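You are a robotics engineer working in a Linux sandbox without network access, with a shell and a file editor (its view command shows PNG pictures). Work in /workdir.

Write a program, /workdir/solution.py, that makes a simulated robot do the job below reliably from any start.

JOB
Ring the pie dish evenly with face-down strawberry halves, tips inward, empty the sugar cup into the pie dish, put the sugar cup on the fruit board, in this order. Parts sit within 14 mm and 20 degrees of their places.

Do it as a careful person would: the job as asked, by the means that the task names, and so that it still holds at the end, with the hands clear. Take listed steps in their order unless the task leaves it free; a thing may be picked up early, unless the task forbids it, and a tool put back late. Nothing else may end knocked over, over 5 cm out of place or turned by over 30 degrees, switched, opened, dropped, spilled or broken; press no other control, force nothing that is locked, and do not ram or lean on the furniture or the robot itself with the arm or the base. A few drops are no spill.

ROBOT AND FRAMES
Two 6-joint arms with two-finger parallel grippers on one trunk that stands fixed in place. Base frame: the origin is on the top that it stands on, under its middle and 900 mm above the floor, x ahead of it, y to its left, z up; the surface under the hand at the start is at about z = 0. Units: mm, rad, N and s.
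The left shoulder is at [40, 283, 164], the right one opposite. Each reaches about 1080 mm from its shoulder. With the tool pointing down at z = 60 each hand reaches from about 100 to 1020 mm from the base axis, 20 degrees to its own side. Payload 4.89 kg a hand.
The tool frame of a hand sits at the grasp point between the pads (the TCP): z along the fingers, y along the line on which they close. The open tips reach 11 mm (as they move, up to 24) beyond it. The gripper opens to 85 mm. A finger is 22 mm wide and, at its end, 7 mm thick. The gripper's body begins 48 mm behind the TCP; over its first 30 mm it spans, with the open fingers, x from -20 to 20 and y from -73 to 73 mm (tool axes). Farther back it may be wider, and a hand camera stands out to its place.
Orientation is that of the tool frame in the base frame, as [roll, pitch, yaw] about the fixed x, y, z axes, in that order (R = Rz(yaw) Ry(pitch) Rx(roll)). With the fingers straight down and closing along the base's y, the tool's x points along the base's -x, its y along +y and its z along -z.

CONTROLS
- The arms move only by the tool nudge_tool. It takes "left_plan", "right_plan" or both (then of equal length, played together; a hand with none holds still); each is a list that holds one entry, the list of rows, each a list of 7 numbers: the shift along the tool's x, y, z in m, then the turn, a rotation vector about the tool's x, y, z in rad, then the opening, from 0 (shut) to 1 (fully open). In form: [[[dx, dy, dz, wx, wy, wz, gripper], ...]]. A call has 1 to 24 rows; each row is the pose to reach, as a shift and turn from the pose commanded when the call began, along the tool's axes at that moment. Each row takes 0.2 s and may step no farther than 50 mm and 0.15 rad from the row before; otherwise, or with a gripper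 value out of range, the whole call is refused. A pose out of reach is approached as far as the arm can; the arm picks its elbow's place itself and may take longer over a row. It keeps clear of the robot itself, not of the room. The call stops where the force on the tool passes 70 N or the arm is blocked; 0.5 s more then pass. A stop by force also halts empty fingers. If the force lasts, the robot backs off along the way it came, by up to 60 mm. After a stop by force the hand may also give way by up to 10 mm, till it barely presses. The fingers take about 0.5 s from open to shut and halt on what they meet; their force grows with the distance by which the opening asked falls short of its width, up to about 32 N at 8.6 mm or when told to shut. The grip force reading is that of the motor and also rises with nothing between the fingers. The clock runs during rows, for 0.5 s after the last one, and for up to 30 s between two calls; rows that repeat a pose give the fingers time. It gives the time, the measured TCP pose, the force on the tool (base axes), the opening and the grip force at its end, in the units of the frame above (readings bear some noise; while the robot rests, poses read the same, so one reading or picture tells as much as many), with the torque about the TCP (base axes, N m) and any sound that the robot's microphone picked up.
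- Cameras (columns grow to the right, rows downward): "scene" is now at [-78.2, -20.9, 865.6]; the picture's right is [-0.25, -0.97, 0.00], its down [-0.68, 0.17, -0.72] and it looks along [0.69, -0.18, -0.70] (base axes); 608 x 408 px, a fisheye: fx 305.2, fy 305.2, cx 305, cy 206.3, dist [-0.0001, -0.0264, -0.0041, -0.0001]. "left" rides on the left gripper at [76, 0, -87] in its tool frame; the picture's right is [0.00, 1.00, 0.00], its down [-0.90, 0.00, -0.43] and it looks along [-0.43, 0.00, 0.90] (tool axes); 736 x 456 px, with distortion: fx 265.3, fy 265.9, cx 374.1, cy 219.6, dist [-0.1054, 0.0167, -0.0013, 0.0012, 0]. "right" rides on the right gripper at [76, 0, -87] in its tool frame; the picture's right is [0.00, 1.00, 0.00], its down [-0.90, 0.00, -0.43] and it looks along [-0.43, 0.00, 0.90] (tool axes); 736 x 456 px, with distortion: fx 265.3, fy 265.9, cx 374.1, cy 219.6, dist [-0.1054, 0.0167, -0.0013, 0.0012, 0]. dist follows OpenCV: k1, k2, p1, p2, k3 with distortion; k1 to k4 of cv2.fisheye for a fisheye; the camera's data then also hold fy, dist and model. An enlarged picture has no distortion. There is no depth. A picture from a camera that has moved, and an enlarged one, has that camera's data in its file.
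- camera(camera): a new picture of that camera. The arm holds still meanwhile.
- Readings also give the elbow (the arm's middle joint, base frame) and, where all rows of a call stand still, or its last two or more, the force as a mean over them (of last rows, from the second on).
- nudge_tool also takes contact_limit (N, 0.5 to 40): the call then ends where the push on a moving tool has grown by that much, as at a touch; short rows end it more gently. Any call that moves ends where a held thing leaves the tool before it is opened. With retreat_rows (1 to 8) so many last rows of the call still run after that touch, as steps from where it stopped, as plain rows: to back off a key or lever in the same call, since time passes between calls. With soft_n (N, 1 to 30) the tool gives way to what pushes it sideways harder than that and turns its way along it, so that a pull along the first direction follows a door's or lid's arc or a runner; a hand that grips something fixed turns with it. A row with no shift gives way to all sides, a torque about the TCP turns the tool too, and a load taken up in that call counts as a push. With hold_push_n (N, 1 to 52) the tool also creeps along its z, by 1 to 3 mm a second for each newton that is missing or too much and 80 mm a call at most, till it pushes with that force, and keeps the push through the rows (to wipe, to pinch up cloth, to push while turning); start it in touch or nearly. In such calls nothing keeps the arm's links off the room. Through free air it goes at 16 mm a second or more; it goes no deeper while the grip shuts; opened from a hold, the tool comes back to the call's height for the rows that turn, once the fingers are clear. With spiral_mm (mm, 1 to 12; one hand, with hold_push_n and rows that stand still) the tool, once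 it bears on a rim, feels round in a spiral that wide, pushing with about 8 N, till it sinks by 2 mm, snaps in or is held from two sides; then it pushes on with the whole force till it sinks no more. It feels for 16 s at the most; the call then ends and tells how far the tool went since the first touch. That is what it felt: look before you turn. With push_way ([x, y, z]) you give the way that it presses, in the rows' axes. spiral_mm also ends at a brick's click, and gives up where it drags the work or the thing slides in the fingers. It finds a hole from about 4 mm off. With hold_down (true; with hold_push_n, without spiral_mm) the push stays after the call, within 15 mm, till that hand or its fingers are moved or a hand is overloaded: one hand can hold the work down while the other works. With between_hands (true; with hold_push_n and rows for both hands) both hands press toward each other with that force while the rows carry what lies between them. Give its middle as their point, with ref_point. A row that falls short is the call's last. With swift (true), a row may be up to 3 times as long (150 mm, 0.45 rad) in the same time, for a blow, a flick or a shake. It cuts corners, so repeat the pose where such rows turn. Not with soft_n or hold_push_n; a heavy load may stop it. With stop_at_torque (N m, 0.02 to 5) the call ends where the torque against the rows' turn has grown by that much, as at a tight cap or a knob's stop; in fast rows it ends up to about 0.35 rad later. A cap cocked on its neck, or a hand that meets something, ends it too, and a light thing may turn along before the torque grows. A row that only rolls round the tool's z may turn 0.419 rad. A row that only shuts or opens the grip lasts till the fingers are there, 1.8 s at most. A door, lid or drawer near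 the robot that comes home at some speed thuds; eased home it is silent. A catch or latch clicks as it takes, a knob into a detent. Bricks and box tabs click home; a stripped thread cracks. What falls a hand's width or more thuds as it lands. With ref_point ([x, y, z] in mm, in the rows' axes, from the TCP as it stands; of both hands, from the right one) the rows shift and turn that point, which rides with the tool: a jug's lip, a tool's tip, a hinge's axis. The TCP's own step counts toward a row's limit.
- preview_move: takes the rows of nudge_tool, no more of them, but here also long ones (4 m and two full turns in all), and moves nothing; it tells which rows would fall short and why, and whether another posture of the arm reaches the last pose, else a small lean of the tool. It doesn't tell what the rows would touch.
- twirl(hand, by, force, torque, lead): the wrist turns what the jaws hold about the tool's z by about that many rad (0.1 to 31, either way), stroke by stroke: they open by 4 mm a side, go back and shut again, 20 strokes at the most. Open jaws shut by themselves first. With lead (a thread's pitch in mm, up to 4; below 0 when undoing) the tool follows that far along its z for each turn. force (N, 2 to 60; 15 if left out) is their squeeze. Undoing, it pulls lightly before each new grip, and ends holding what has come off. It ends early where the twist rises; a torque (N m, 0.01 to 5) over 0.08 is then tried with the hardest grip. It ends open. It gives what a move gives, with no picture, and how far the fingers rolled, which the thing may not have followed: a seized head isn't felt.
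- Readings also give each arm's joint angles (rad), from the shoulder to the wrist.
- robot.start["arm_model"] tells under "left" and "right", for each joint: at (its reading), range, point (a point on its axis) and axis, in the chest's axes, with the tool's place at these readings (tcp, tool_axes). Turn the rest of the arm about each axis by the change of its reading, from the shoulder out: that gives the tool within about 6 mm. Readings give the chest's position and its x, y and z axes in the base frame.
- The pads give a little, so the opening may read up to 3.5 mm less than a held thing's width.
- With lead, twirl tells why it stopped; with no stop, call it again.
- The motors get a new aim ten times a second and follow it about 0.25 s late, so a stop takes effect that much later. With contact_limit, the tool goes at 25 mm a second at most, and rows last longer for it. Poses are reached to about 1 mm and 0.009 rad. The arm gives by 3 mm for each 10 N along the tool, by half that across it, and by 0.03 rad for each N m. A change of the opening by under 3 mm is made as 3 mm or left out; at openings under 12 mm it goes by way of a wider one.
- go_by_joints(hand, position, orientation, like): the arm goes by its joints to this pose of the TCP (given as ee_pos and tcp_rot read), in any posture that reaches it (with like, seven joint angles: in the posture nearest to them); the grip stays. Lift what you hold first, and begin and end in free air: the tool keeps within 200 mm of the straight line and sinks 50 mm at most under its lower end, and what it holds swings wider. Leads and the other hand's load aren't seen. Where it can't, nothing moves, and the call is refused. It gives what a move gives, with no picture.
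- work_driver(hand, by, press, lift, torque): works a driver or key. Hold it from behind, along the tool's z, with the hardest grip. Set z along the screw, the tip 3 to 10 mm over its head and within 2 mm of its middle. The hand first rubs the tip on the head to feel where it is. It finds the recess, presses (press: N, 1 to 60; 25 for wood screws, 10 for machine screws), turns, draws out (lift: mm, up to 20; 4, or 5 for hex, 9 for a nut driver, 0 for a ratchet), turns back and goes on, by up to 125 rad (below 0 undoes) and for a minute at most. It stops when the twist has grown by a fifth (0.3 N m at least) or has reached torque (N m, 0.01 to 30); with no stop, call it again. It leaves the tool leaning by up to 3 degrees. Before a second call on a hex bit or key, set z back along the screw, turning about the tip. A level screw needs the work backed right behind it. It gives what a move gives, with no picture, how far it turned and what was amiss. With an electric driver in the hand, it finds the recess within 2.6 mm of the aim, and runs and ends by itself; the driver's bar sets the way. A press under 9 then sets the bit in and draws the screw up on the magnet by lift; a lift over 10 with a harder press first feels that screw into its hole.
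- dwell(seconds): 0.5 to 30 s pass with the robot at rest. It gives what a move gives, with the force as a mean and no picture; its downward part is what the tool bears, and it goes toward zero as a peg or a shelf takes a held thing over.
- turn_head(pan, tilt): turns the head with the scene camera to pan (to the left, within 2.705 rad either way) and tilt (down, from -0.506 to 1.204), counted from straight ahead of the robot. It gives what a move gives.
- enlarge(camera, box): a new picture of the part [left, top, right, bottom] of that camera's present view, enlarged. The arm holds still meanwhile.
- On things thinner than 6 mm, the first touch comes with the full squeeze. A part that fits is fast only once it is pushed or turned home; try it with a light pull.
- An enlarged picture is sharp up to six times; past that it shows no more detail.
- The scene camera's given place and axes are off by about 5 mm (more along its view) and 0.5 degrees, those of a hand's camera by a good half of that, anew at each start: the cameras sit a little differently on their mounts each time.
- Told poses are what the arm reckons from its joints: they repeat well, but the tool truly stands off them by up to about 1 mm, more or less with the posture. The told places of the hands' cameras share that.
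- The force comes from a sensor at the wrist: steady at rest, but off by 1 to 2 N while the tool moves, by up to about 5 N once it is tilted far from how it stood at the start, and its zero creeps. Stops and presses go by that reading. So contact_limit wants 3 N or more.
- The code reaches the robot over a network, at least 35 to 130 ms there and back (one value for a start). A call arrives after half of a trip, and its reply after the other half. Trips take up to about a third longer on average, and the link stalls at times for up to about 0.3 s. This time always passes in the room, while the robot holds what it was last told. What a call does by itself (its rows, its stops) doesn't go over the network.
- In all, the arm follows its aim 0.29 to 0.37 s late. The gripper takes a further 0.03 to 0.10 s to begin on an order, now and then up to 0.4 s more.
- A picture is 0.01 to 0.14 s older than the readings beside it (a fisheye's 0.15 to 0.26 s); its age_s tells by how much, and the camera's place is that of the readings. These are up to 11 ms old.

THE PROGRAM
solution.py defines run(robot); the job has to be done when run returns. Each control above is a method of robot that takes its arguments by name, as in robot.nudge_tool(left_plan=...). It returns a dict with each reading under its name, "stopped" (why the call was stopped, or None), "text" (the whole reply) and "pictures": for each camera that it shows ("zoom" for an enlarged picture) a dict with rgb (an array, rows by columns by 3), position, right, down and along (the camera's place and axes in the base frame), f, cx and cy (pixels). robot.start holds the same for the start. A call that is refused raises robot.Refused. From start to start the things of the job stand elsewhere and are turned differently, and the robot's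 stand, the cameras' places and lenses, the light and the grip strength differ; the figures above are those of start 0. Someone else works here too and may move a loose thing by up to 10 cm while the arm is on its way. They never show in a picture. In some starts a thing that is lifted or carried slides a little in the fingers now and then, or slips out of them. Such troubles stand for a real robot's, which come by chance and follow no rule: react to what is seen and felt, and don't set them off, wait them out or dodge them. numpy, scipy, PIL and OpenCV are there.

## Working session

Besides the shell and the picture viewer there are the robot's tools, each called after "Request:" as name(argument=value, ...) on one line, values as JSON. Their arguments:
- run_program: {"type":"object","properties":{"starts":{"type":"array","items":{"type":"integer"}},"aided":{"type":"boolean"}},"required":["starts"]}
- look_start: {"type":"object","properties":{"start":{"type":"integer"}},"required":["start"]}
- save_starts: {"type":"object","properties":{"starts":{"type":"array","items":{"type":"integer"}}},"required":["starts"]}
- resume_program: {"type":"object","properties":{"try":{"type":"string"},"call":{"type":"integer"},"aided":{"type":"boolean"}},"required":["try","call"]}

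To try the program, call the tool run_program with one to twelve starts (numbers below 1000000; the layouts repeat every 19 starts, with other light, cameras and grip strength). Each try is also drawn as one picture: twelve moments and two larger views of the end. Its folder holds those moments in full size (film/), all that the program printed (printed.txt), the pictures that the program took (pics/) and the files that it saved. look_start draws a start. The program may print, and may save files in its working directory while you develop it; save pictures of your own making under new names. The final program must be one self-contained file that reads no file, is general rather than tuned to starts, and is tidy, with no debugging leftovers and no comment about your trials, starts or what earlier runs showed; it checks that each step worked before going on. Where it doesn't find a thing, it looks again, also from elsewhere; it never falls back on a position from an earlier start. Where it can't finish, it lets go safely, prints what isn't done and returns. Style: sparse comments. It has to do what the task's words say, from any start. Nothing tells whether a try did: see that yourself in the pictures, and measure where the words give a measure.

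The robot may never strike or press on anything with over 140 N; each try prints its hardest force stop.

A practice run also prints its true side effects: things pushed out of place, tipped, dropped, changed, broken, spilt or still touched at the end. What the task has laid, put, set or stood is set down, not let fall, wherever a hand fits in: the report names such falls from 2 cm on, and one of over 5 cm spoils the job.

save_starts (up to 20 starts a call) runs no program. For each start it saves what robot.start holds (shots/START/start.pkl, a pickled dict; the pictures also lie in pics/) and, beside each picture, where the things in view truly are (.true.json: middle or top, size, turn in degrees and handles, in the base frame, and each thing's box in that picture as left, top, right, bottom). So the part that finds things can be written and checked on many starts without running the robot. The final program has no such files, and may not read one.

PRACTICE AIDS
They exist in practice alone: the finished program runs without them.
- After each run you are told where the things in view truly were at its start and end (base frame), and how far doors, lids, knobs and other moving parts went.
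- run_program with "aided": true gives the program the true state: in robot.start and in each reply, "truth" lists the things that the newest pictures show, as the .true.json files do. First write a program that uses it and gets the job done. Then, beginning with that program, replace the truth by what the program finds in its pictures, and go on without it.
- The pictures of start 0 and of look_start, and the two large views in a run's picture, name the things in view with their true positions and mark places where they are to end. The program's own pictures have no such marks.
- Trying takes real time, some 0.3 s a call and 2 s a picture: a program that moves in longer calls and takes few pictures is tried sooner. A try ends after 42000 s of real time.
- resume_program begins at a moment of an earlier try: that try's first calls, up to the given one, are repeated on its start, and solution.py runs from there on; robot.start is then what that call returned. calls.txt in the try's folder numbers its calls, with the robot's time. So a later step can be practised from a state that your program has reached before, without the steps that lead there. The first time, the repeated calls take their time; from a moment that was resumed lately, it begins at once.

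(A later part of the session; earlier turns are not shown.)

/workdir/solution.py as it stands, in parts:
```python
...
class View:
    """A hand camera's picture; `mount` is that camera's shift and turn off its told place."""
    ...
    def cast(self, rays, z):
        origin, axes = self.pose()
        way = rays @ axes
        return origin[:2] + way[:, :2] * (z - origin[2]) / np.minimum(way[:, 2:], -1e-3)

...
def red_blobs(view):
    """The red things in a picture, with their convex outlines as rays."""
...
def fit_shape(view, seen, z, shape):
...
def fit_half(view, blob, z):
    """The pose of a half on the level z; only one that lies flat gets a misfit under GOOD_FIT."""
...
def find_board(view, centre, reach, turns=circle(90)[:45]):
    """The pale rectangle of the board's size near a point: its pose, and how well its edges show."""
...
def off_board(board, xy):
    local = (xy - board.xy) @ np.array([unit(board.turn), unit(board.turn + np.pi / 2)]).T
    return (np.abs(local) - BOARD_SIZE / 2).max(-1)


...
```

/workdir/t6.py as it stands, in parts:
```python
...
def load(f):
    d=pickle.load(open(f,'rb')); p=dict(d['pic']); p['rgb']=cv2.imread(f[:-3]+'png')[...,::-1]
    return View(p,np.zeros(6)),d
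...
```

View /tmp/retry.png

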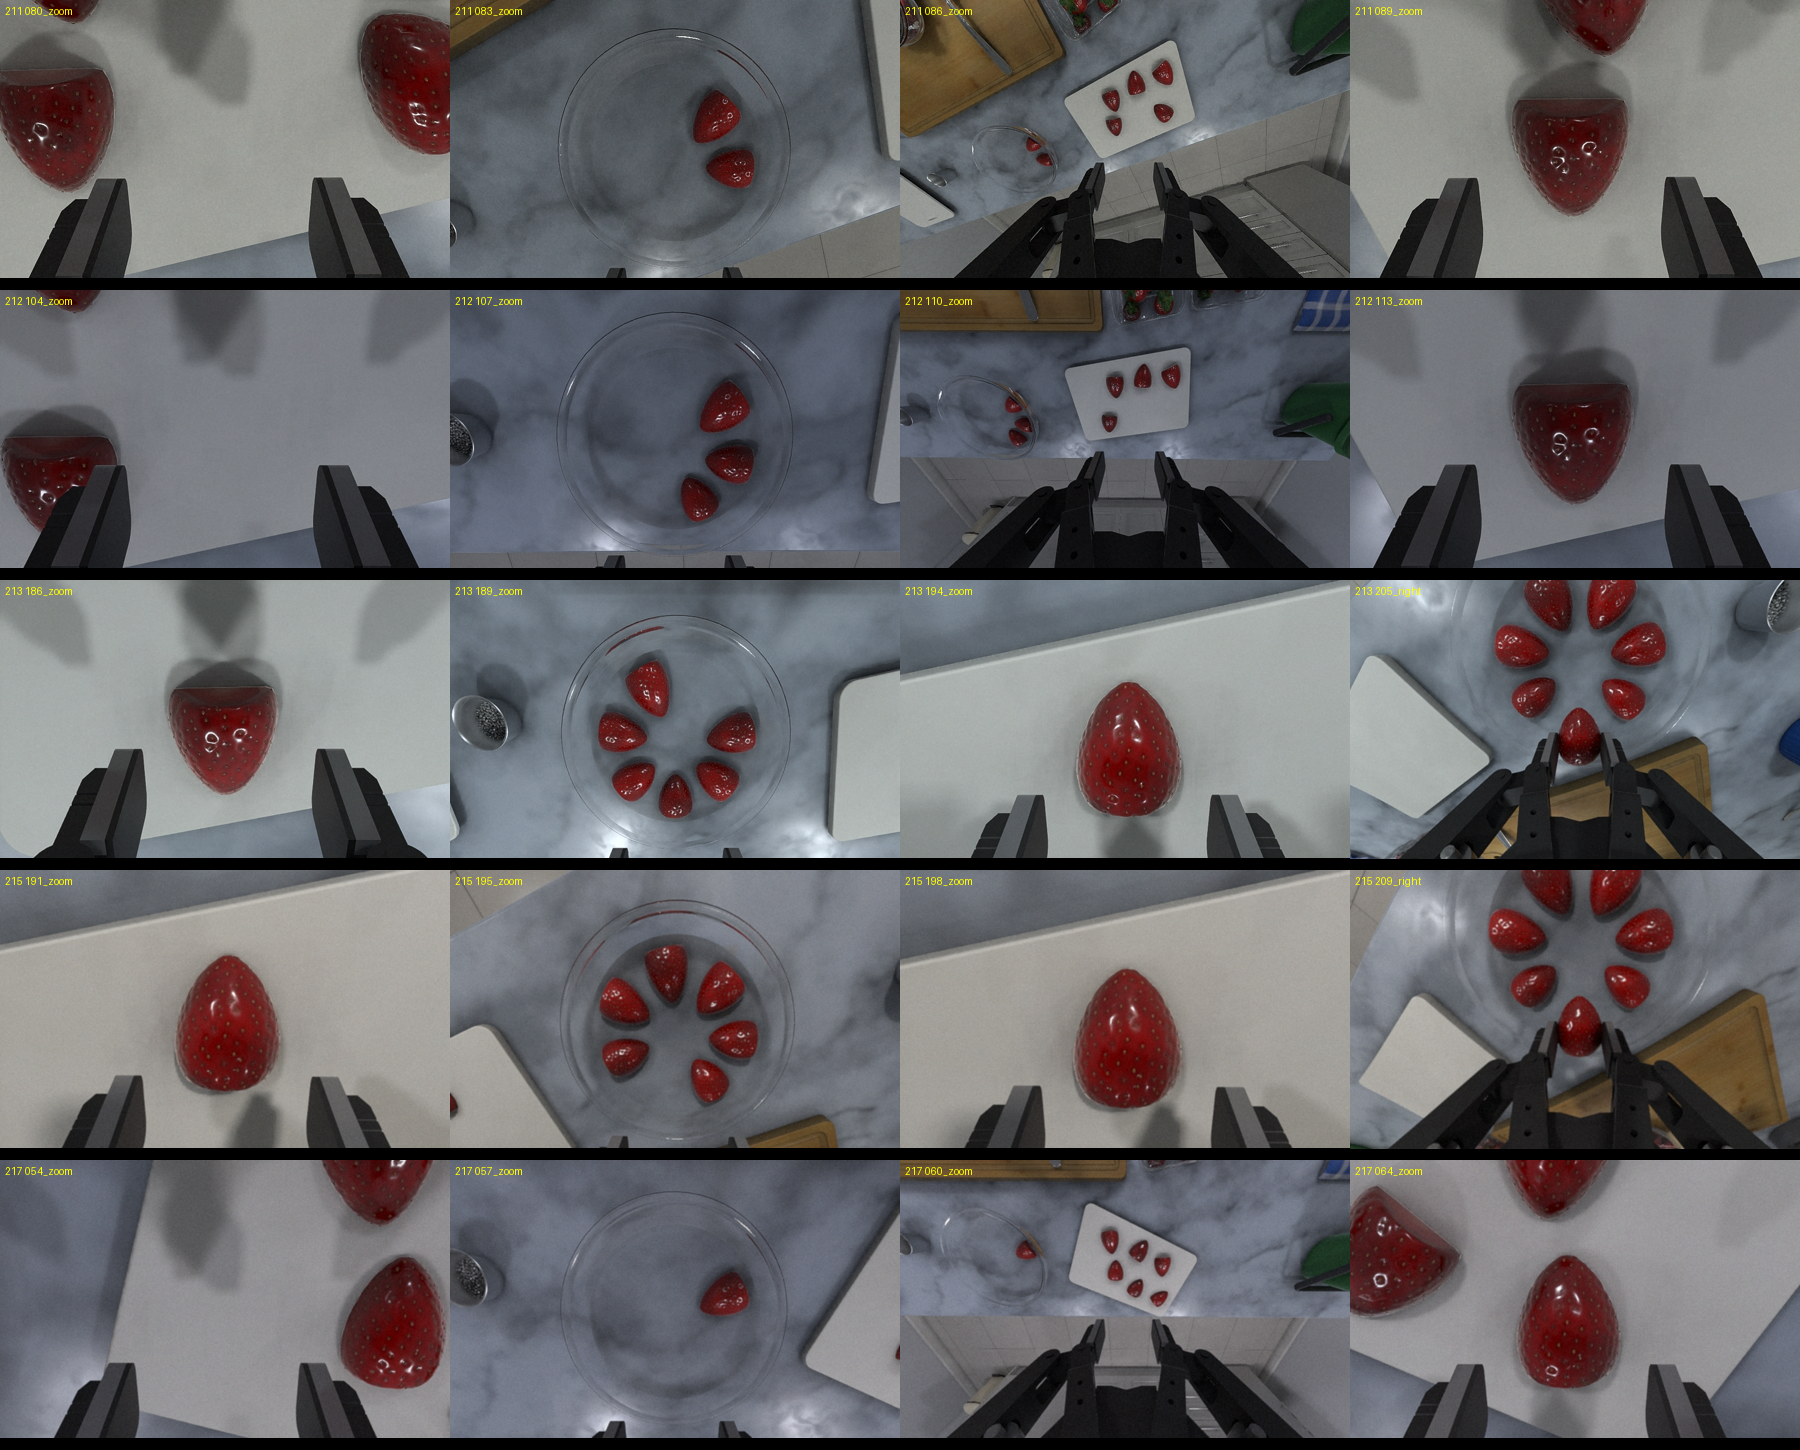

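```bash
cd /workdir && sed -n 84,219p solution.py; sed -n 526,753p solution.py
```

```text
class View:
    """A hand camera's picture; `mount` is that camera's shift and turn off its told place."""

    def __init__(self, picture, mount):
        self.rgb = picture["rgb"].astype(np.float32)
        self.focal = np.array([picture["f"], picture.get("fy", picture["f"])])
        self.middle = np.array([picture["cx"], picture["cy"]])
        self.lens = np.array(picture.get("dist", np.zeros(5)), float)
        self.told_origin = np.array(picture["position"], float)
        self.told_axes = np.array([picture[k] for k in ("right", "down", "along")], float)
        self.size = np.array(self.rgb.shape[1::-1])
        self.mount = mount

    def pose(self):
        turn = Rotation.from_rotvec(self.mount[3:]).as_matrix()
        return self.told_origin + self.mount[:3] @ self.told_axes, turn.T @ self.told_axes

    def pixels(self, xy, z):
        origin, axes = self.pose()
        v = (xy - origin[:2]) @ axes[:, :2].T + (z - origin[2]) * axes[:, 2]
        x, y = np.moveaxis(np.clip(v[..., :2] / np.maximum(v[..., 2:], 1e-3), -3, 3), -1, 0)
        k1, k2, p1, p2, k3 = self.lens
        r = x * x + y * y
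        radial = 1 + r * (k1 + r * (k2 + r * k3))
        bent = np.stack([x * radial + 2 * p1 * x * y + p2 * (r + 2 * x * x),
                         y * radial + 2 * p2 * x * y + p1 * (r + 2 * y * y)], -1)
        return np.where(r[..., None] < 5, bent * self.focal + self.middle, -100.0)

    def rays(self, pixels):
        bent = ((pixels - self.middle) / self.focal).reshape(-1, 1, 2)
        flat = cv2.undistortPointsIter(bent, np.eye(3), self.lens, None, None, (cv2.TERM_CRITERIA_COUNT, 30, 0))
        return np.c_[flat[:, 0], np.ones(len(flat))]

    def cast(self, rays, z):
        origin, axes = self.pose()
        way = rays @ axes
        return origin[:2] + way[:, :2] * (z - origin[2]) / np.minimum(way[:, 2:], -1e-3)

    def plan(self, grid, z):
        """The level z seen from straight above, and where the picture covers it."""
        at = self.pixels(grid.xy, z).astype(np.float32)
        coarser = np.median(dist(at[1:], at[:-1]))
        source = blur(self.rgb, 0.4 * coarser) if coarser > 1.3 else self.rgb
        image = cv2.remap(source, at[..., 0], at[..., 1], cv2.INTER_LINEAR, borderMode=cv2.BORDER_REPLICATE)
        return image, np.all((at > 1) & (at < self.size - 2), -1)


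def colourfulness(image):
    return (image.max(-1) - image.min(-1)) / (image.max(-1) + 20)


# ---------------------------------------------------------------- halves

def cut_at_necks(contour):
    """Parts the contour of things that touch into one for each."""
    points = contour[::len(contour) // 120 + 1].astype(float)
    along = np.r_[0, np.cumsum(dist(points, np.roll(points, -1, 0)))]
    arc = np.abs(along[:-1, None] - along[:-1])
    arc = np.minimum(arc, along[-1] - arc)
    neck = (dist(points[:, None], points) + 0.04 * along[-1]) / (arc + 1e-6)
    neck[arc < 60] = 1
    if neck.min() > 0.46:
        return [contour]
    i, k = np.sort(np.unravel_index(neck.argmin(), neck.shape)) * (len(contour) // 120 + 1)
    return cut_at_necks(contour[i:k + 1]) + cut_at_necks(np.r_[contour[k:], contour[:i + 1]])


def shows_cut_face(image, contour):
    def colours(sizes):
        at = np.int32(contour.mean(0) + np.multiply.outer(sizes, contour - contour.mean(0))).reshape(-1, 2)
        return image[at[:, 1], at[:, 0]]

    red, green, _ = np.median(colours(np.linspace(0.62, 0.9, 5)), 0)
    core = np.percentile(colours(0.35 * np.linspace(0.1, 1, 6) ** 0.5)[:, 1], 20)
    return bool(core > np.clip(0.53 * red, 1.2 * green, 1.6 * green))


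def fruit_colour(image):
    """How red each pixel is, and whether that is red enough for a strawberry."""
    red, green, blue = np.moveaxis(image, -1, 0)
    redness = red - np.maximum(green, blue) - np.maximum(green - blue, 0)
    return redness, redness > 0.1 * (red + green) + 4


def red_blobs(view):
    """The red things in a picture, with their convex outlines as rays."""
    image = cv2.resize(blur(view.rgb, 0.8), None, fx=2, fy=2)
    redness, fruity = fruit_colour(image)
    core = cv2.morphologyEx(fruity.astype(np.uint8), cv2.MORPH_OPEN, np.ones((3, 3)))
    fringe = redness > 0.33 * cv2.dilate(redness * core, np.ones((11, 11))) + 1
    mask = cv2.morphologyEx(core | cv2.dilate(core, np.ones((7, 7))) & fringe, cv2.MORPH_OPEN, np.ones((3, 3)))
    blobs = []
    for contour in cv2.findContours(mask, cv2.RETR_EXTERNAL, cv2.CHAIN_APPROX_NONE)[0]:
        size = np.ptp(view.cast(view.rays(cv2.convexHull(contour)[:, 0] / 2), 15.0) @ COMPASS, axis=0).max()
        for part in cut_at_necks(contour[:, 0]) if size > 52 else [contour[:, 0]]:
            hull = cv2.convexHull(part)[:, 0]
            if cv2.contourArea(part) > 250 and hull.min() > 2 and np.all(hull < 2 * view.size - 4):
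                blobs.append(Blob(view.rays((hull + 0.5) / 2 - 0.5), shows_cut_face(image, part)))
    return blobs


def outline_error(view, seen, xy, tip, z, shape=FACE_DOWN):
    """By how much the seen outline sticks out of a half's, in every direction."""
    origin = view.pose()[0]
    flat = xy + shape[:, :2] @ [unit(tip), unit(tip + np.pi / 2)]
    shadow = origin[:2] + (flat - origin[:2]) * (origin[2] - z) / (origin[2] - z - shape[:, 2:])
    error = (seen @ COMPASS).max(0) - (shadow @ COMPASS).max(0)
    return error - np.clip(error.mean(), -2.0, 1.5)


def fit_shape(view, seen, z, shape):
    def error(pose):
        return outline_error(view, seen, pose[:2], pose[2], z, shape)

    def centred(tip):
        pose = np.r_[seen.mean(0), tip]
        for _ in range(2):
            pose[:2] += 1.8 * (COMPASS * error(pose)).mean(1)
        return pose

    fit = least_squares(error, min(map(centred, circle(18)), key=lambda pose: (error(pose) ** 2).sum()))
    return fit.x[:2], wrap(fit.x[2]), z, np.sqrt((fit.fun ** 2).mean())


def fit_half(view, blob, z):
    """The pose of a half on the level z; only one that lies flat gets a misfit under GOOD_FIT."""
    seen = view.cast(blob.rays, z)
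    lying = Half(*fit_shape(view, seen, z, FACE_UP if blob.face_up else FACE_DOWN), blob.face_up)
    if lying.misfit > GOOD_FIT:
        *pose, misfit = fit_shape(view, seen, z, ON_END)
        if misfit < 0.9:
            return Half(*pose, GOOD_FIT + misfit, False, True)
    return lying

class Job:
    def __init__(self, robot):
        self.robot = robot
        self.arms = [Arm(robot, "left"), Arm(robot, "right")]
        self.arm = None
        self.dish = self.board = self.slipped_at = None
        self.inside, self.outside, self.bystanders, self.cup_guesses = [], [], [], []
        self.failed_grips, self.slides = [], []
        self.count = 0
        self.tolerance = 6.5, np.radians(11)
        self.cup_full = True

    def use(self, arm):
        for other in self.arms:
            if other is not arm:
                other.park()
        self.arm = arm
        return arm

    def nearest_arm(self, xy):
        return min(self.arms, key=lambda arm: dist(arm.base, xy))

    def look_down_on(self, xy, z, radius, height=LOOK_Z):
        arm = self.arm or self.nearest_arm(xy)
        pose = arm.vantage(xy, height)
        if pose is None:
            arm = self.nearest_arm(xy)
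            pose = arm.vantage(xy, height)
        if pose is None:
            raise GiveUp("a thing is out of reach")
        self.use(arm).travel(*pose)
        return arm.look(xy, z, radius)

    # ------------------------------------------------------------ finding things

    def survey(self, attempt):
        """Wide pictures of the counter from both hands, from another place at each attempt."""
        x, spread, z, yaw = [(640, 0, 290, 0.0), (600, 80, 260, 0.5), (670, -30, 250, -0.4)][attempt % 3]
        spots = [np.array([x, 170.0 + spread]), np.array([x, -300.0 - spread])]
        for arm in self.arms:
            if arm.z < LOOK_Z - 10:
                arm.go(z=LOOK_Z)
        for arm, spot in sorted(zip(self.arms, spots), key=lambda pair: pair[0] is not self.arm):
            arm.go(spot, z, yaw * arm.outward, 0.0, FULL_GAP)
        return [view for arm in self.arms for view in (arm.look(), arm.look(arm.xy - 30 * unit(arm.yaw), 20, 170))]

    def level_at(self, xy):
        if self.dish is not None and dist(xy, self.dish) < DISH_R - 8:
            return FLOOR_Z
        return BOARD_Z if off_board(self.board, xy) < 0 else 0.0

    def halves_in(self, view):
        """Every red thing of about a half's size, as (half, outline)."""
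        found = []
        for blob in red_blobs(view):
            seen = view.cast(blob.rays, 15.0)
            widths = np.ptp(seen @ COMPASS, axis=0)
            if widths.min() > 14 and 28 < widths.max() < 100:
                found.append((fit_half(view, blob, self.level_at(seen.mean(0))), blob.rays))
        return found

    def find_laden_board(self):
        """Finds the board by the halves on it; gives the pictures in which it was found."""
        for attempt in range(3):
            views = self.survey(attempt)
            fits = [fit_half(view, blob, BOARD_Z) for view in views for blob in red_blobs(view)]
            spots = np.array([half.xy for half in fits if half.misfit < 1.6]).reshape(-1, 2)
            while len(spots):
                near = dist(spots[:, None], spots) < 130
                group = near[near.sum(1).argmax()]
                self.board, score = max((find_board(view, spots[group].mean(0), 90) for view in views[::2]),
                                        key=lambda found: found[1])
                if score > 0.5 and (off_board(self.board, spots[group]) < 0).mean() > 0.5:
                    return views
                spots = spots[~group]
        raise GiveUp("the fruit board was not found")

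    def first_look(self):
        opening = [View(self.robot.start["pictures"][arm.side], arm.mount) for arm in self.arms]
        views = self.find_laden_board()
        for view in opening:
            things = [half for half, _ in self.halves_in(view)]
            self.bystanders += [half.xy for half in things if half.z != BOARD_Z]
            self.count = max(self.count, sum(half.z == BOARD_Z and half.misfit < 3 for half in things))
        self.cup_guesses = likely_cups(views)
        self.find_dish(views)
        self.use(self.nearest_arm(self.board.xy))
        self.look_at_board()
        self.count = max(self.count, len(self.outside))
        if not self.count:
            raise GiveUp("no strawberry halves were found")

    def find_dish(self, views=None):
        for attempt in range(3):
            guesses = find_rims(views or self.survey(attempt), COUNTER_MIDDLE, COUNTER_REACH, DISH_R - 2, DISH_H - 2,
                                1.5, 3)
            if any(self.see_dish(xy) for xy, score in guesses if score > 0.35):
                return
            views = None
        raise GiveUp("the pie dish was not found")

    def see_dish(self, near):
        """Measures the dish and the halves in it from above; false if it is not near that place."""
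        for _ in range(2):
            view = self.look_down_on(near, DISH_H, DISH_R + 10)
            (xy, score), = find_rims([view], near, 40, DISH_R - 0.5, DISH_H - 1, 0.7)
            if score < 0.35:
                return False
            if dist(xy, near) < 12:
                self.dish = xy
                self.inside = [half for half, _ in self.halves_in(view) if dist(half.xy, xy) < FLOOR_R]
                return True
            near = xy
        return False

    def look_into_dish(self):
        if not self.see_dish(self.dish):
            self.find_dish()

    def look_at_board(self):
        for attempt in range(4):
            view = self.look_down_on(self.board.xy, BOARD_Z, 400, 240.0)
            board, score = find_board(view, self.board.xy, 130)
            if score < 0.5:
                self.board = max((find_board(wide, self.board.xy, 200) for wide in self.survey(attempt)[::2]),
                                 key=lambda found: found[1])[0]
                continue
            settled, self.board = dist(board.xy, self.board.xy) < 25, board
            if settled:
                self.outside = [half for half, _ in self.halves_in(view) if half.z == BOARD_Z]
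                return
        raise GiveUp("the fruit board was not found")

    def strays_in(self, view):
        """Halves near the board or the dish that are not accounted for, the likeliest first."""
        known = self.bystanders + [other.xy for other in self.inside + self.outside]
        return sorted((half for half, _ in self.halves_in(view)
                       if min(off_board(self.board, half.xy), dist(half.xy, self.dish) - DISH_R) < 140
                       and self.aside(half.xy) > -140 and all(dist(half.xy, xy) > 20 for xy in known)
                       and dist(half.xy, self.dish) > FLOOR_R - 10), key=lambda half: half.misfit)

    def find_strays(self, attempt):
        """Looks round the board and the dish for missing halves, then closely, and not through the glass."""
        spots = [self.board.xy + share * (self.dish - self.board.xy)
                 for share in ((0.5, 0.0, 1.0), (0.3, 0.8, -0.3, 1.3))[attempt % 2]]
        for spot in spots if self.slipped_at is None else [self.slipped_at] + spots:
            for guess in self.strays_in(self.look_down_on(spot, 0.0, 500, 240.0 + 30 * (attempt % 2)))[:3]:
                view = self.look_down_on(guess.xy + 35 * unit(bearing(guess.xy - self.dish)), 0.0, 130)
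                self.outside += [half for half in self.strays_in(view) if dist(half.xy, guess.xy) < 60
                                 and half.misfit < 3 + 2 * attempt][:self.missing()]
                if not self.missing():
                    return

    def missing(self):
        return max(self.count - len(self.inside) - len(self.outside), 0)

    def aside(self, xy):
        """How far a point lies beyond the row in which the board and the dish stand."""
        return xy[0] - (self.board.xy[0] + self.dish[0]) / 2

    def calibrate(self, arm, halves):
        """Finds how the hand camera really sits, from the halves seen from three sides."""
        halves = [half for half in halves if half.misfit < GOOD_FIT and not half.face_up]
        if arm.calibrated or len(halves) < 3:
            return
        self.use(arm)
        middle = np.mean([half.xy for half in halves], 0)
        while not arm.reaches(middle, 150, arm.heading(middle)):
            middle = middle + 15 * unit(bearing(arm.base - middle))
        sightings = []
        for turn, height in ((-1.7, 150), (0.0, 110), (1.7, 150)):
            arm.travel(middle, height, arm.heading(middle) + turn, gap=FULL_GAP)
            view = arm.look()
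            for half, rays in self.halves_in(view):
                k = int(np.argmin([dist(half.xy, other.xy) for other in halves]))
                if half.misfit < GOOD_FIT and dist(half.xy, halves[k].xy) < 14:
                    sightings.append((view, rays, k))
        if len(sightings) >= 8 and len({id(view) for view, _, _ in sightings}) == 3:
            error = calibrate(arm.mount, sightings, halves)
            arm.calibrated = error < 0.9
            if not arm.calibrated:
                arm.mount[:] = 0

    # ------------------------------------------------------------ room for the fingers

    def neighbours(self, half):
        return [other for other in self.inside + self.outside if dist(other.xy, half.xy) > 15]

    def room(self, points, level, others):
        """About how far points over this level stay from the dish's wall, the board and other halves."""
        xy, z = points[:, :2], points[:, 2]
        beyond_wall = dist(xy, self.dish) - np.interp(z, [0, DISH_H], [FLOOR_R + 3.5, DISH_R - 1.5])
        gaps = [np.maximum((-beyond_wall if level == FLOOR_Z else beyond_wall) - 2, z - DISH_H - 1)]
        if level < BOARD_Z:
            gaps.append(np.maximum(off_board(self.board, xy), z - BOARD_Z))
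        for other in others:
            along, across = [unit(other.tip), unit(other.tip + np.pi / 2)] @ (xy - other.xy).T
            up = np.maximum(z - other.z - 18 * (other.face_up or other.misfit > GOOD_FIT) - 25 * other.on_end, 0)
            gaps.append(np.max([np.hypot(across, up) - np.interp(along, *np.transpose(PROFILE)),
                                np.abs(along) - PROFILE[-1][0], z - other.z - (45 if other.on_end else 25)], 0))
        return float(np.min(gaps))

    def grip_room(self, half, others, gap=RELEASE_GAP):
        """The room that the fingers have round a half; none where it may lean on the board or hide behind glass."""
        hand = hand_at(grip_point(half.xy, half.tip), half.z + tips(gap), half.tip, 0.0, gap)
        room = min(self.room(hand, half.z, others), abs(off_board(self.board, half.xy)) - 8)
        if half.z == 0:
            room = min(room, off_board(self.board, rim_of(half)[:, :2]).min() + 1, dist(half.xy, self.dish) - 138)
        return room

    def untried(self, half):
        return all(dist(half.xy, xy) > 5 for xy in self.failed_grips)

    def can_grip(self, half):
        return half.misfit < GOOD_FIT and self.untried(half) and self.grip_room(half, self.neighbours(half)) > 1.5

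    def arm_fits(self, arm, *pose):
        """Whether the arm reaches a pose without hanging low past the board's far end, where tall things stand."""
        joints, way = arm.joints_at(*pose), unit(bearing(self.board.xy - self.dish))
        return bool(joints) and all(joint[2] > 220 or (joint[:2] - self.board.xy) @ way < 175 for joint in joints)

    def can_turn(self, arm, half, others):
        poses, margin = turning_poses(half), 2 if half.on_end else 8
        return ((half.on_end or off_board(self.board, half.xy) < -35)
                and all(self.arm_fits(arm, *pose) for pose in poses)
                and arm.reaches(half.xy, TRAVEL_Z, half.tip + np.pi)
                and all(self.room(hand_at(*pose, OPEN_GAP), half.z, others) > margin for pose in poses))
```

```bash
cd /workdir && ls runs/052_start215 runs/052_start215/pics | head -130 | tr '\n' ' '; echo; cat runs/052_start215/pics/191_zoom.json; echo; sed -n 160,180p runs/052_start215/calls.txt; sed -n 1,30p solution.py; sed -n 326,340p solution.py; sed -n 373,482p solution.py
```

```text
runs/052_start215: calls.txt film film.png pics printed.txt solution.py  runs/052_start215/pics: 000_left.json 000_left.png 000_right.json 000_right.png 000_scene.json 000_scene.png 003_left.json 003_left.png 004_zoom.json 004_zoom.png 005_right.json 005_right.png 006_zoom.json 006_zoom.png 010_zoom.json 010_zoom.png 013_zoom.json 013_zoom.png 015_zoom.json 015_zoom.png 018_left.json 018_left.png 020_left.json 020_left.png 023_left.json 023_left.png 025_zoom.json 025_zoom.png 029_right.json 029_right.png 032_right.json 032_right.png 034_right.json 034_right.png 038_zoom.json 038_zoom.png 053_right.json 053_right.png 063_zoom.json 063_zoom.png 067_zoom.json 067_zoom.png 079_right.json 079_right.png 089_zoom.json 089_zoom.png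 092_zoom.json 092_zoom.png 104_right.json 104_right.png 109_right.json 109_right.png 114_zoom.json 114_zoom.png 118_zoom.json 118_zoom.png 129_right.json 129_right.png 138_zoom.json 138_zoom.png 142_zoom.json 142_zoom.png 153_right.json 153_right.png 162_zoom.json 162_zoom.png 165_zoom.json 165_zoom.png 178_right.json 178_right.png 187_zoom.json 187_zoom.png 191_zoom.json 191_zoom.png 195_zoom.json 195_zoom.png 198_zoom.json 198_zoom.png 209_right.json 209_right.png 218_zoom.json 218_zoom.png 220_zoom.json 220_zoom.png 222_zoom.json 222_zoom.png 224_zoom.json 224_zoom.png 228_zoom.json 228_zoom.png 231_zoom.json 231_zoom.png 235_right.json 235_right.png 244_zoom.json 244_zoom.png 247_zoom.json 247_zoom.png 253_zoom.json 253_zoom.png 257_zoom.json 257_zoom.png 259_zoom.json 259_zoom.png 
{"position": [764.4, -6.1, 158.1], "right": [-0.1888, -0.982, -0.0013], "down": [-0.8872, 0.17, 0.4289], "along": [-0.421, 0.0821, -0.9033], "f": 728.9, "cx": 365.7, "cy": 254.2, "age_s": 0.031}
160 256.0 s nudge_tool
161 256.9 s nudge_tool
162 257.1 s enlarge
163 258.2 s nudge_tool
164 260.6 s nudge_tool
165 260.7 s enlarge
166 264.2 s nudge_tool
167 266.1 s nudge_tool
168 266.2 s enlarge
169 267.2 s nudge_tool
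170 269.1 s nudge_tool
171 271.1 s nudge_tool
172 272.1 s nudge_tool
173 273.4 s nudge_tool
174 275.4 s nudge_tool
175 277.1 s nudge_tool
176 278.5 s nudge_tool
177 281.0 s nudge_tool
178 281.1 s camera
179 282.4 s nudge_tool
180 284.3 s nudge_tool
"""Ring the pie dish with strawberry halves, pour the sugar in, stand the cup on the fruit board."""
from collections import namedtuple
from contextlib import suppress
from functools import lru_cache
from itertools import product

import cv2
import numpy as np
from scipy.optimize import least_squares, linear_sum_assignment
from scipy.spatial.transform import Rotation

# Sizes of the things, in mm.
DISH_R, DISH_H, FLOOR_R, FLOOR_Z = 101.0, 40.0, 80.0, 5.0
BOARD_SIZE, BOARD_Z = np.array([260.0, 170.0]), 12.0
CUP_R, CUP_H = 22.5, 34.0
# Radius of a half along its axis, from the cut end to the tip.
PROFILE = [(-21.8, 13.9), (-19.8, 16.3), (-16.3, 17.5), (-11.2, 18.1), (-5.1, 17.5), (2.0, 15.8),
           (9.2, 12.7), (14.2, 9.8), (18.3, 6.7), (20.8, 3.6), (21.8, 1.8)]
FACE_DOWN = np.array([[s, r * np.cos(a), r * np.sin(a)] for s, r in PROFILE for a in np.linspace(0, np.pi, 11)])
# On its back a half rests with the tip a little down.
FACE_UP = Rotation.from_euler("y", 0.19).apply(FACE_DOWN * [1, 1, -1]) + [1.5, 0, 16.2]
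# Standing on its cut end, with the face toward +x.
ON_END = FACE_DOWN[:, ::-1] * [-1, 1, 1] + [0, 0, PROFILE[-1][0]]
GOOD_FIT = 1.3

Blob = namedtuple("Blob", "rays face_up")
Half = namedtuple("Half", "xy tip z misfit face_up on_end", defaults=[False])
Board = namedtuple("Board", "xy turn")



def calibrate(mount, sightings, halves):
    """Fits a camera's mount to sightings (view, rays, index) of face-down halves from several sides."""
    def errors(p):
        mount[:] = p[:6]
        poses = p[6:].reshape(-1, 3)
        parts = [outline_error(view, view.cast(rays, halves[k].z), poses[k, :2], poses[k, 2], halves[k].z)
                 for view, rays, k in sightings]
        return np.concatenate(parts + [p[:3] / 3, p[3:6] / 0.004])

    guess = np.concatenate([mount] + [[*half.xy, half.tip] for half in halves])
    fit = least_squares(errors, guess, loss="soft_l1", f_scale=0.5, x_scale="jac", max_nfev=20)
    return float(np.sqrt((errors(fit.x) ** 2).mean()))


class Arm:
    def __init__(self, robot, side):
        self.robot, self.side = robot, side
        self.base = np.array(robot.start["arm_model"][side]["point"][0][:2])
        self.outward = np.sign(self.base[1])
        self.mount, self.calibrated = np.zeros(6), False
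        self.asked_gap = FULL_GAP
        self.read(robot.start)

    def read(self, reply):
        self.pos = np.array(reply[self.side + "_ee_pos"], float)
        self.axes = Rotation.from_euler("xyz", reply[self.side + "_tcp_rot"]).as_matrix()
        self.gap, self.squeeze = reply[self.side + "_finger_gap"], reply[self.side + "_grasp_force"]
        self.xy, self.z = self.pos[:2], self.pos[2]
        self.lean = np.arctan2(self.axes[2, 0], -self.axes[2, 2])
        self.yaw = bearing(self.axes[:, 1]) - np.pi / 2

    def heading(self, xy):
        """Direction of the arm's plane when its wrist is over xy."""
        return bearing(xy - self.base) + self.outward * np.arcsin(min(134 / dist(xy, self.base), 1))

    def joints_at(self, xy, z, yaw, lean):
        """Where the wrist and the forearm's end are at a pose, or None if it is out of reach."""
        axes = tool_axes(yaw, lean)
        wrist = np.r_[xy, z] - 242 * axes[:, 2]
        heading = self.heading(wrist[:2])
        across = np.r_[unit(heading + np.pi / 2), 0]
        link = np.cross(axes[:, 2], across)
        if dist(link) < 0.25:
            return None
        link /= dist(link)
        forearm_end = wrist - 100 * link + 127 * self.outward * across
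        span = np.hypot((forearm_end[:2] - self.base) @ unit(heading), forearm_end[2] - 164)
        if 200 < span < 800 and forearm_end[2] > 135 and -link @ axes[:, 0] > np.cos(2.85):
            return wrist, forearm_end
        return None

    def reaches(self, xy, z, yaw, lean=0.0):
        return self.joints_at(xy, z, yaw, lean) is not None

    def unwound(self, xy, yaw):
        heading = self.heading(xy)
        return heading + wrap(yaw - heading)

    def play(self, poses, **options):
        rows = [[*(self.axes.T @ (pos - self.pos) / 1000), *Rotation.from_matrix(self.axes.T @ axes).as_rotvec(),
                 gap / FULL_GAP] for pos, axes, gap in poses]
        reply = self.robot.nudge_tool(**{self.side + "_plan": [np.array(rows).tolist()]}, **options)
        self.read(reply)
        return not reply["stopped"]

    def go(self, xy=None, z=None, yaw=None, lean=None, gap=None, step=40.0, turn=0.13, touch=None):
        """Moves in a straight line; false if it was stopped on the way."""
        xy, z = self.xy if xy is None else xy, self.z if z is None else z
        goal = np.r_[xy, z, self.unwound(xy, self.yaw if yaw is None else yaw), self.lean if lean is None else lean]
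        self.asked_gap = self.asked_gap if gap is None else gap
        options = {"contact_limit": touch} if touch else {}
        for _ in range(6):
            here = np.r_[self.pos, self.unwound(self.xy, self.yaw), self.lean]
            count = int(max(dist(goal[:3], here[:3]) / step, dist(goal[3:], here[3:]) / turn)) + 1
            way = np.linspace(here, goal, count + 1)[1:25]
            if not self.play([(p[:3], tool_axes(*p[3:]), self.asked_gap) for p in way], **options):
                return False
            if count <= 24:
                return True
        return False

    def grip(self, *gaps):
        self.asked_gap = gaps[-1]
        self.play([(self.pos, self.axes, gap) for gap in gaps for _ in range(2)])

    def travel(self, xy, z, yaw, lean=0.0, gap=None):
        if self.z < TRAVEL_Z - 5 and dist(xy, self.xy) > 25:
            self.go(z=TRAVEL_Z)
        if z < TRAVEL_Z - 5 and dist(xy, self.xy) > 25:
            self.go(xy, TRAVEL_Z, yaw, lean, gap)
        return self.go(xy, z, yaw, lean, gap)

    def park(self):
        spot = self.base + [380, 90 * self.outward]
        if dist(self.xy, spot) > 20:
            if self.z < LOOK_Z - 10:
                self.go(self.xy + 25 * unit(bearing(self.base - self.xy)) * (self.z > 60), LOOK_Z)
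            self.go(spot, PARK_Z, 0.0, 0.0)

    def vantage(self, xy, z, yaws=None):
        """A hand pose at height z whose camera looks down on xy, or None."""
        ahead = CAMERA_OUT - 0.17 * (z + CAMERA_BACK)
        options = [(abs(aside) + 8 * abs(wrap(yaw - self.yaw)),
                    xy + ahead * unit(yaw) + aside * unit(yaw + np.pi / 2), yaw)
                   for yaw in (circle(16) if yaws is None else yaws) for aside in np.linspace(-0.8, 0.8, 9) * z]
        for _, spot, yaw in sorted(options, key=lambda option: option[0]):
            if self.reaches(spot, z, yaw):
                return spot, z, yaw
        return None

    def look(self, xy=None, z=0.0, radius=0.0):
        """A picture; enlarged on the disc round xy if one is given."""
        if xy is not None:
            lens = View(self.robot.start["pictures"][self.side], np.zeros(6))
            lens.told_origin = self.pos + self.axes @ [CAMERA_OUT, 0, -CAMERA_BACK]
            lens.told_axes = lens.told_axes @ self.start_axes() @ self.axes.T
            ring = lens.pixels(xy + radius * COMPASS.T, z)
            low, high = np.clip(ring.min(0), 0, lens.size), np.clip(ring.max(0), 0, lens.size)
            if np.all(high - low > 40):
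                reply = self.robot.enlarge(camera=self.side, box=[int(v) for v in (*low, *high)])
                return View(reply["pictures"]["zoom"], self.mount)
        return View(self.robot.camera(camera=self.side)["pictures"][self.side], self.mount)

    def start_axes(self):
```

```bash
cd /workdir && PYTHONDONTWRITEBYTECODE=1 python3 - <<'E'
import json,glob,numpy as np
from PIL import Image
import solution as S
def view(d,n):
    j=json.load(open(f'{d}/pics/{n}.json')); j['rgb']=np.array(Image.open(f'{d}/pics/{n}.png').convert('RGB'))
    return S.View(j,np.zeros(6))
def show(d,n):
    v=view(d,n); print(d,n,v.told_origin)
    for b in S.red_blobs(v):
        h=S.fit_half(v,b,12.0)
        print('   ',np.round(h.xy),round(np.degrees(h.tip)),round(h.misfit,2),h.face_up,h.on_end)
    return v
for s,names in ((215,['015_zoom','191_zoom','198_zoom']),(213,[None,'186_zoom','194_zoom'])):
    d=f'runs/052_start{s}'
    if names[0] is None:
        for f in sorted(glob.glob(d+'/pics/*zoom.json')):
            if 320<json.load(open(f))['position'][2]<335: names[0]=f.split('/')[-1][:-5]; break
    for n in names: v=show(d,n)
    v=view(d,names[0]); 
    print('board',S.find_board(v,np.array([654,38.]) if s==215 else np.array([655,-43.]),130))
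E
python3 - <<'E'
from PIL import Image, ImageDraw
import glob,json
W=Image.new('RGB',(1480,920))
for r,s in enumerate((213,215)):
    d=f'/workdir/runs/052_start{s}'
    Bs=[f for f in sorted(glob.glob(d+'/pics/*zoom.json')) if 320<json.load(open(f))['position'][2]<335]
    for c,f in enumerate(Bs[:2]):
        im=Image.open(f[:-5]+'.png').convert('RGB'); ImageDraw.Draw(im).text((5,5),f'{s} {f[-13:]}',fill='yellow'); W.paste(im,(740*c,460*r))
W.save('/tmp/b.png')
E
```

```text
runs/052_start215 015_zoom [616.5   2.2 325.7]
    [687. 134.] 153 0.28 False False
    [687.  69.] 172 0.27 False False
    [448. 303.] 23 1.86 False False
    [621. 102.] 27 0.41 False False
    [445. 256.] 172 2.66 False False
    [697.   7.] -11 0.83 True False
    [485. 179.] 63 6.6 False False
    [387. 295.] 161 1.49 False False
    [410. 249.] -29 1.11 False False
    [608.  41.] 165 0.33 False False
    [689. -53.] -161 0.49 False False
    [363. 277.] 119 11.68 False False
    [354. 282.] 108 10.81 False False
    [340. 286.] 89 2.47 False False
    [354. 243.] -18 0.9 False False
    [622. -23.] 29 0.38 False False
    [422. 179.] 108 3.0 True False
    [473. 145.] 105 10.21 False False
    [463. 158.] 101 9.17 False False
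    [448. 161.] 135 4.92 True False
    [461. 118.] 165 12.45 False False
    [448. 120.] 141 11.82 False False
    [431. 129.] 84 1.41 True False
    [390. 136.] 125 7.42 True False
runs/052_start215 191_zoom [764.4  -6.1 158.1]
    [700.   5.] -12 0.34 False False
runs/052_start215 198_zoom [766.3  -7.8 158.2]
    [699.   5.] -12 0.32 False False
board (Board(xy=array([654. ,  39.5]), turn=np.float64(1.579522973054868)), 0.8118087830212233)
runs/052_start213 012_zoom [595.5 -40.9 325.8]
    [ 707. -125.] -150 0.37 False False
    [703. -63.] -1 1.0 True False
    [682.  -7.] -175 0.4 False False
    [669.  57.] 166 0.3 False False
    [ 636. -110.] 40 0.2 False False
    [610. -50.] 177 0.32 False False
    [611.  12.] 39 0.39 False False
    [495.  90.] 126 14.13 False False
runs/052_start213 186_zoom [618.7 -61.5 157.6]
    [708. -64.] 0 0.41 False False
runs/052_start213 194_zoom [775.5 -64.2 157.7]
    [706. -65.] -1 0.4 False False
board (Board(xy=array([655. , -42.5]), turn=np.float64(1.7802358370342162)), 0.7603497689318195)
```

View /tmp/b.png

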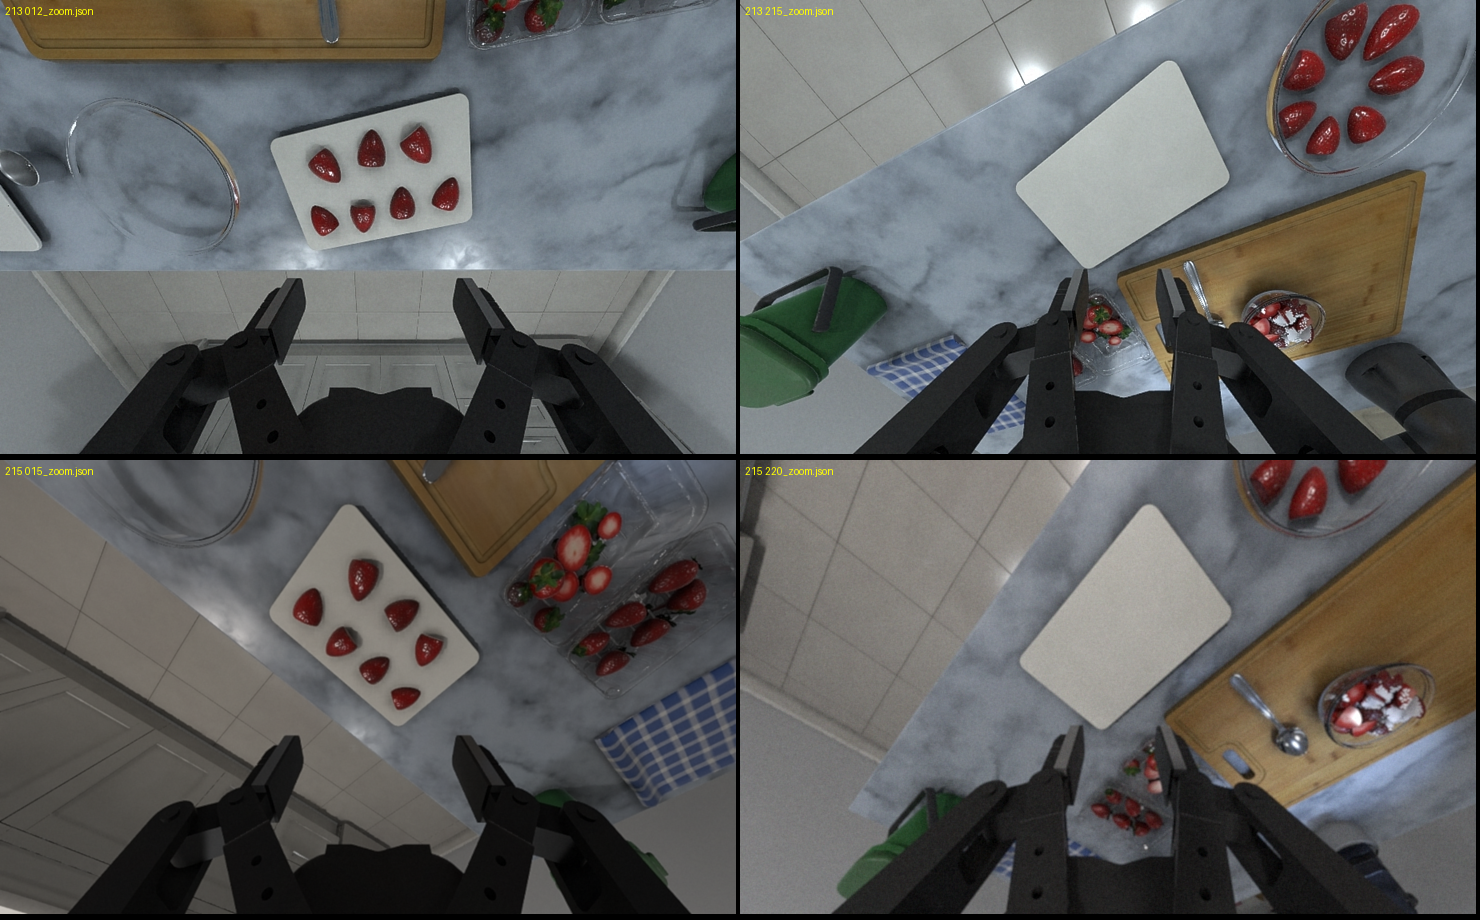

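```bash
cd /workdir && nproc && ls runs | wc -l && cat > /tmp/fu.py <<'E'
import json,glob,sys,numpy as np
sys.path.insert(0,'/workdir'); sys.dont_write_bytecode=True
from PIL import Image
import solution as S
from multiprocessing import Pool
def view(f):
    j=json.load(open(f)); j['rgb']=np.array(Image.open(f[:-5]+'.png').convert('RGB'))
    return S.View(j,np.zeros(6))
def one(d):
    out=[]
    for f in sorted(glob.glob(d+'/pics/0[0-2]*zoom.json')):
        if 'true' in f: continue
        j=json.load(open(f))
        if 320<j['position'][2]<335:
            v=view(f)
            fits=[(b,S.fit_half(v,b,12.0)) for b in S.red_blobs(v)]
            good=[h.xy for b,h in fits if h.misfit<0.7 and h.xy[0]>540]
            if len(good)<3: continue
            board,sc=S.find_board(v,np.mean(good,0),130)
            if sc<0.5: continue
            for b,h in fits:
                if S.off_board(board,h.xy)<0:
                    seen=v.cast(b.rays,12.0)
                    dn=S.fit_shape(v,seen,12.0,S.FACE_DOWN)[3]; up=S.fit_shape(v,seen,12.0,S.FACE_UP)[3]
                    out.append((f,h.xy.round().tolist(),h.face_up,h.on_end,round(h.misfit,2),round(dn,2),round(up,2)))
            break
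    return out
if __name__=='__main__':
    with Pool(4) as p: R=sum(p.map(one,sorted(glob.glob('/workdir/runs/*'))),[])
    import pickle; pickle.dump(R,open('/tmp/fu.pkl','wb'))
    print(len(R),'halves in',len({r[0] for r in R}),'pictures')
    for r in R:
        if r[2] or r[3] or r[4]>1.0: print(r)
    up=np.array([r[6] for r in R]); dn=np.array([r[5] for r in R])
    print('down pct',np.percentile(dn,[5,50,95,100]),'up pct',np.percentile(up,[5,50,75,95,100]))
E
timeout 550 python3 /tmp/fu.py
```

```text
2
172
700 halves in 100 pictures
('/workdir/runs/029_start112/pics/014_zoom.json', [722.0, 167.0], True, False, np.float64(0.92), np.float64(0.51), np.float64(0.92))
('/workdir/runs/047_start112/pics/014_zoom.json', [722.0, 166.0], True, False, np.float64(0.91), np.float64(0.56), np.float64(0.91))
('/workdir/runs/052_start213/pics/012_zoom.json', [703.0, -63.0], True, False, np.float64(1.0), np.float64(0.59), np.float64(1.0))
('/workdir/runs/052_start215/pics/015_zoom.json', [697.0, 7.0], True, False, np.float64(0.83), np.float64(0.47), np.float64(0.83))
down pct [0.21 0.33 0.57 0.71] up pct [0.27   0.53   0.7725 0.9405 1.05  ]
```

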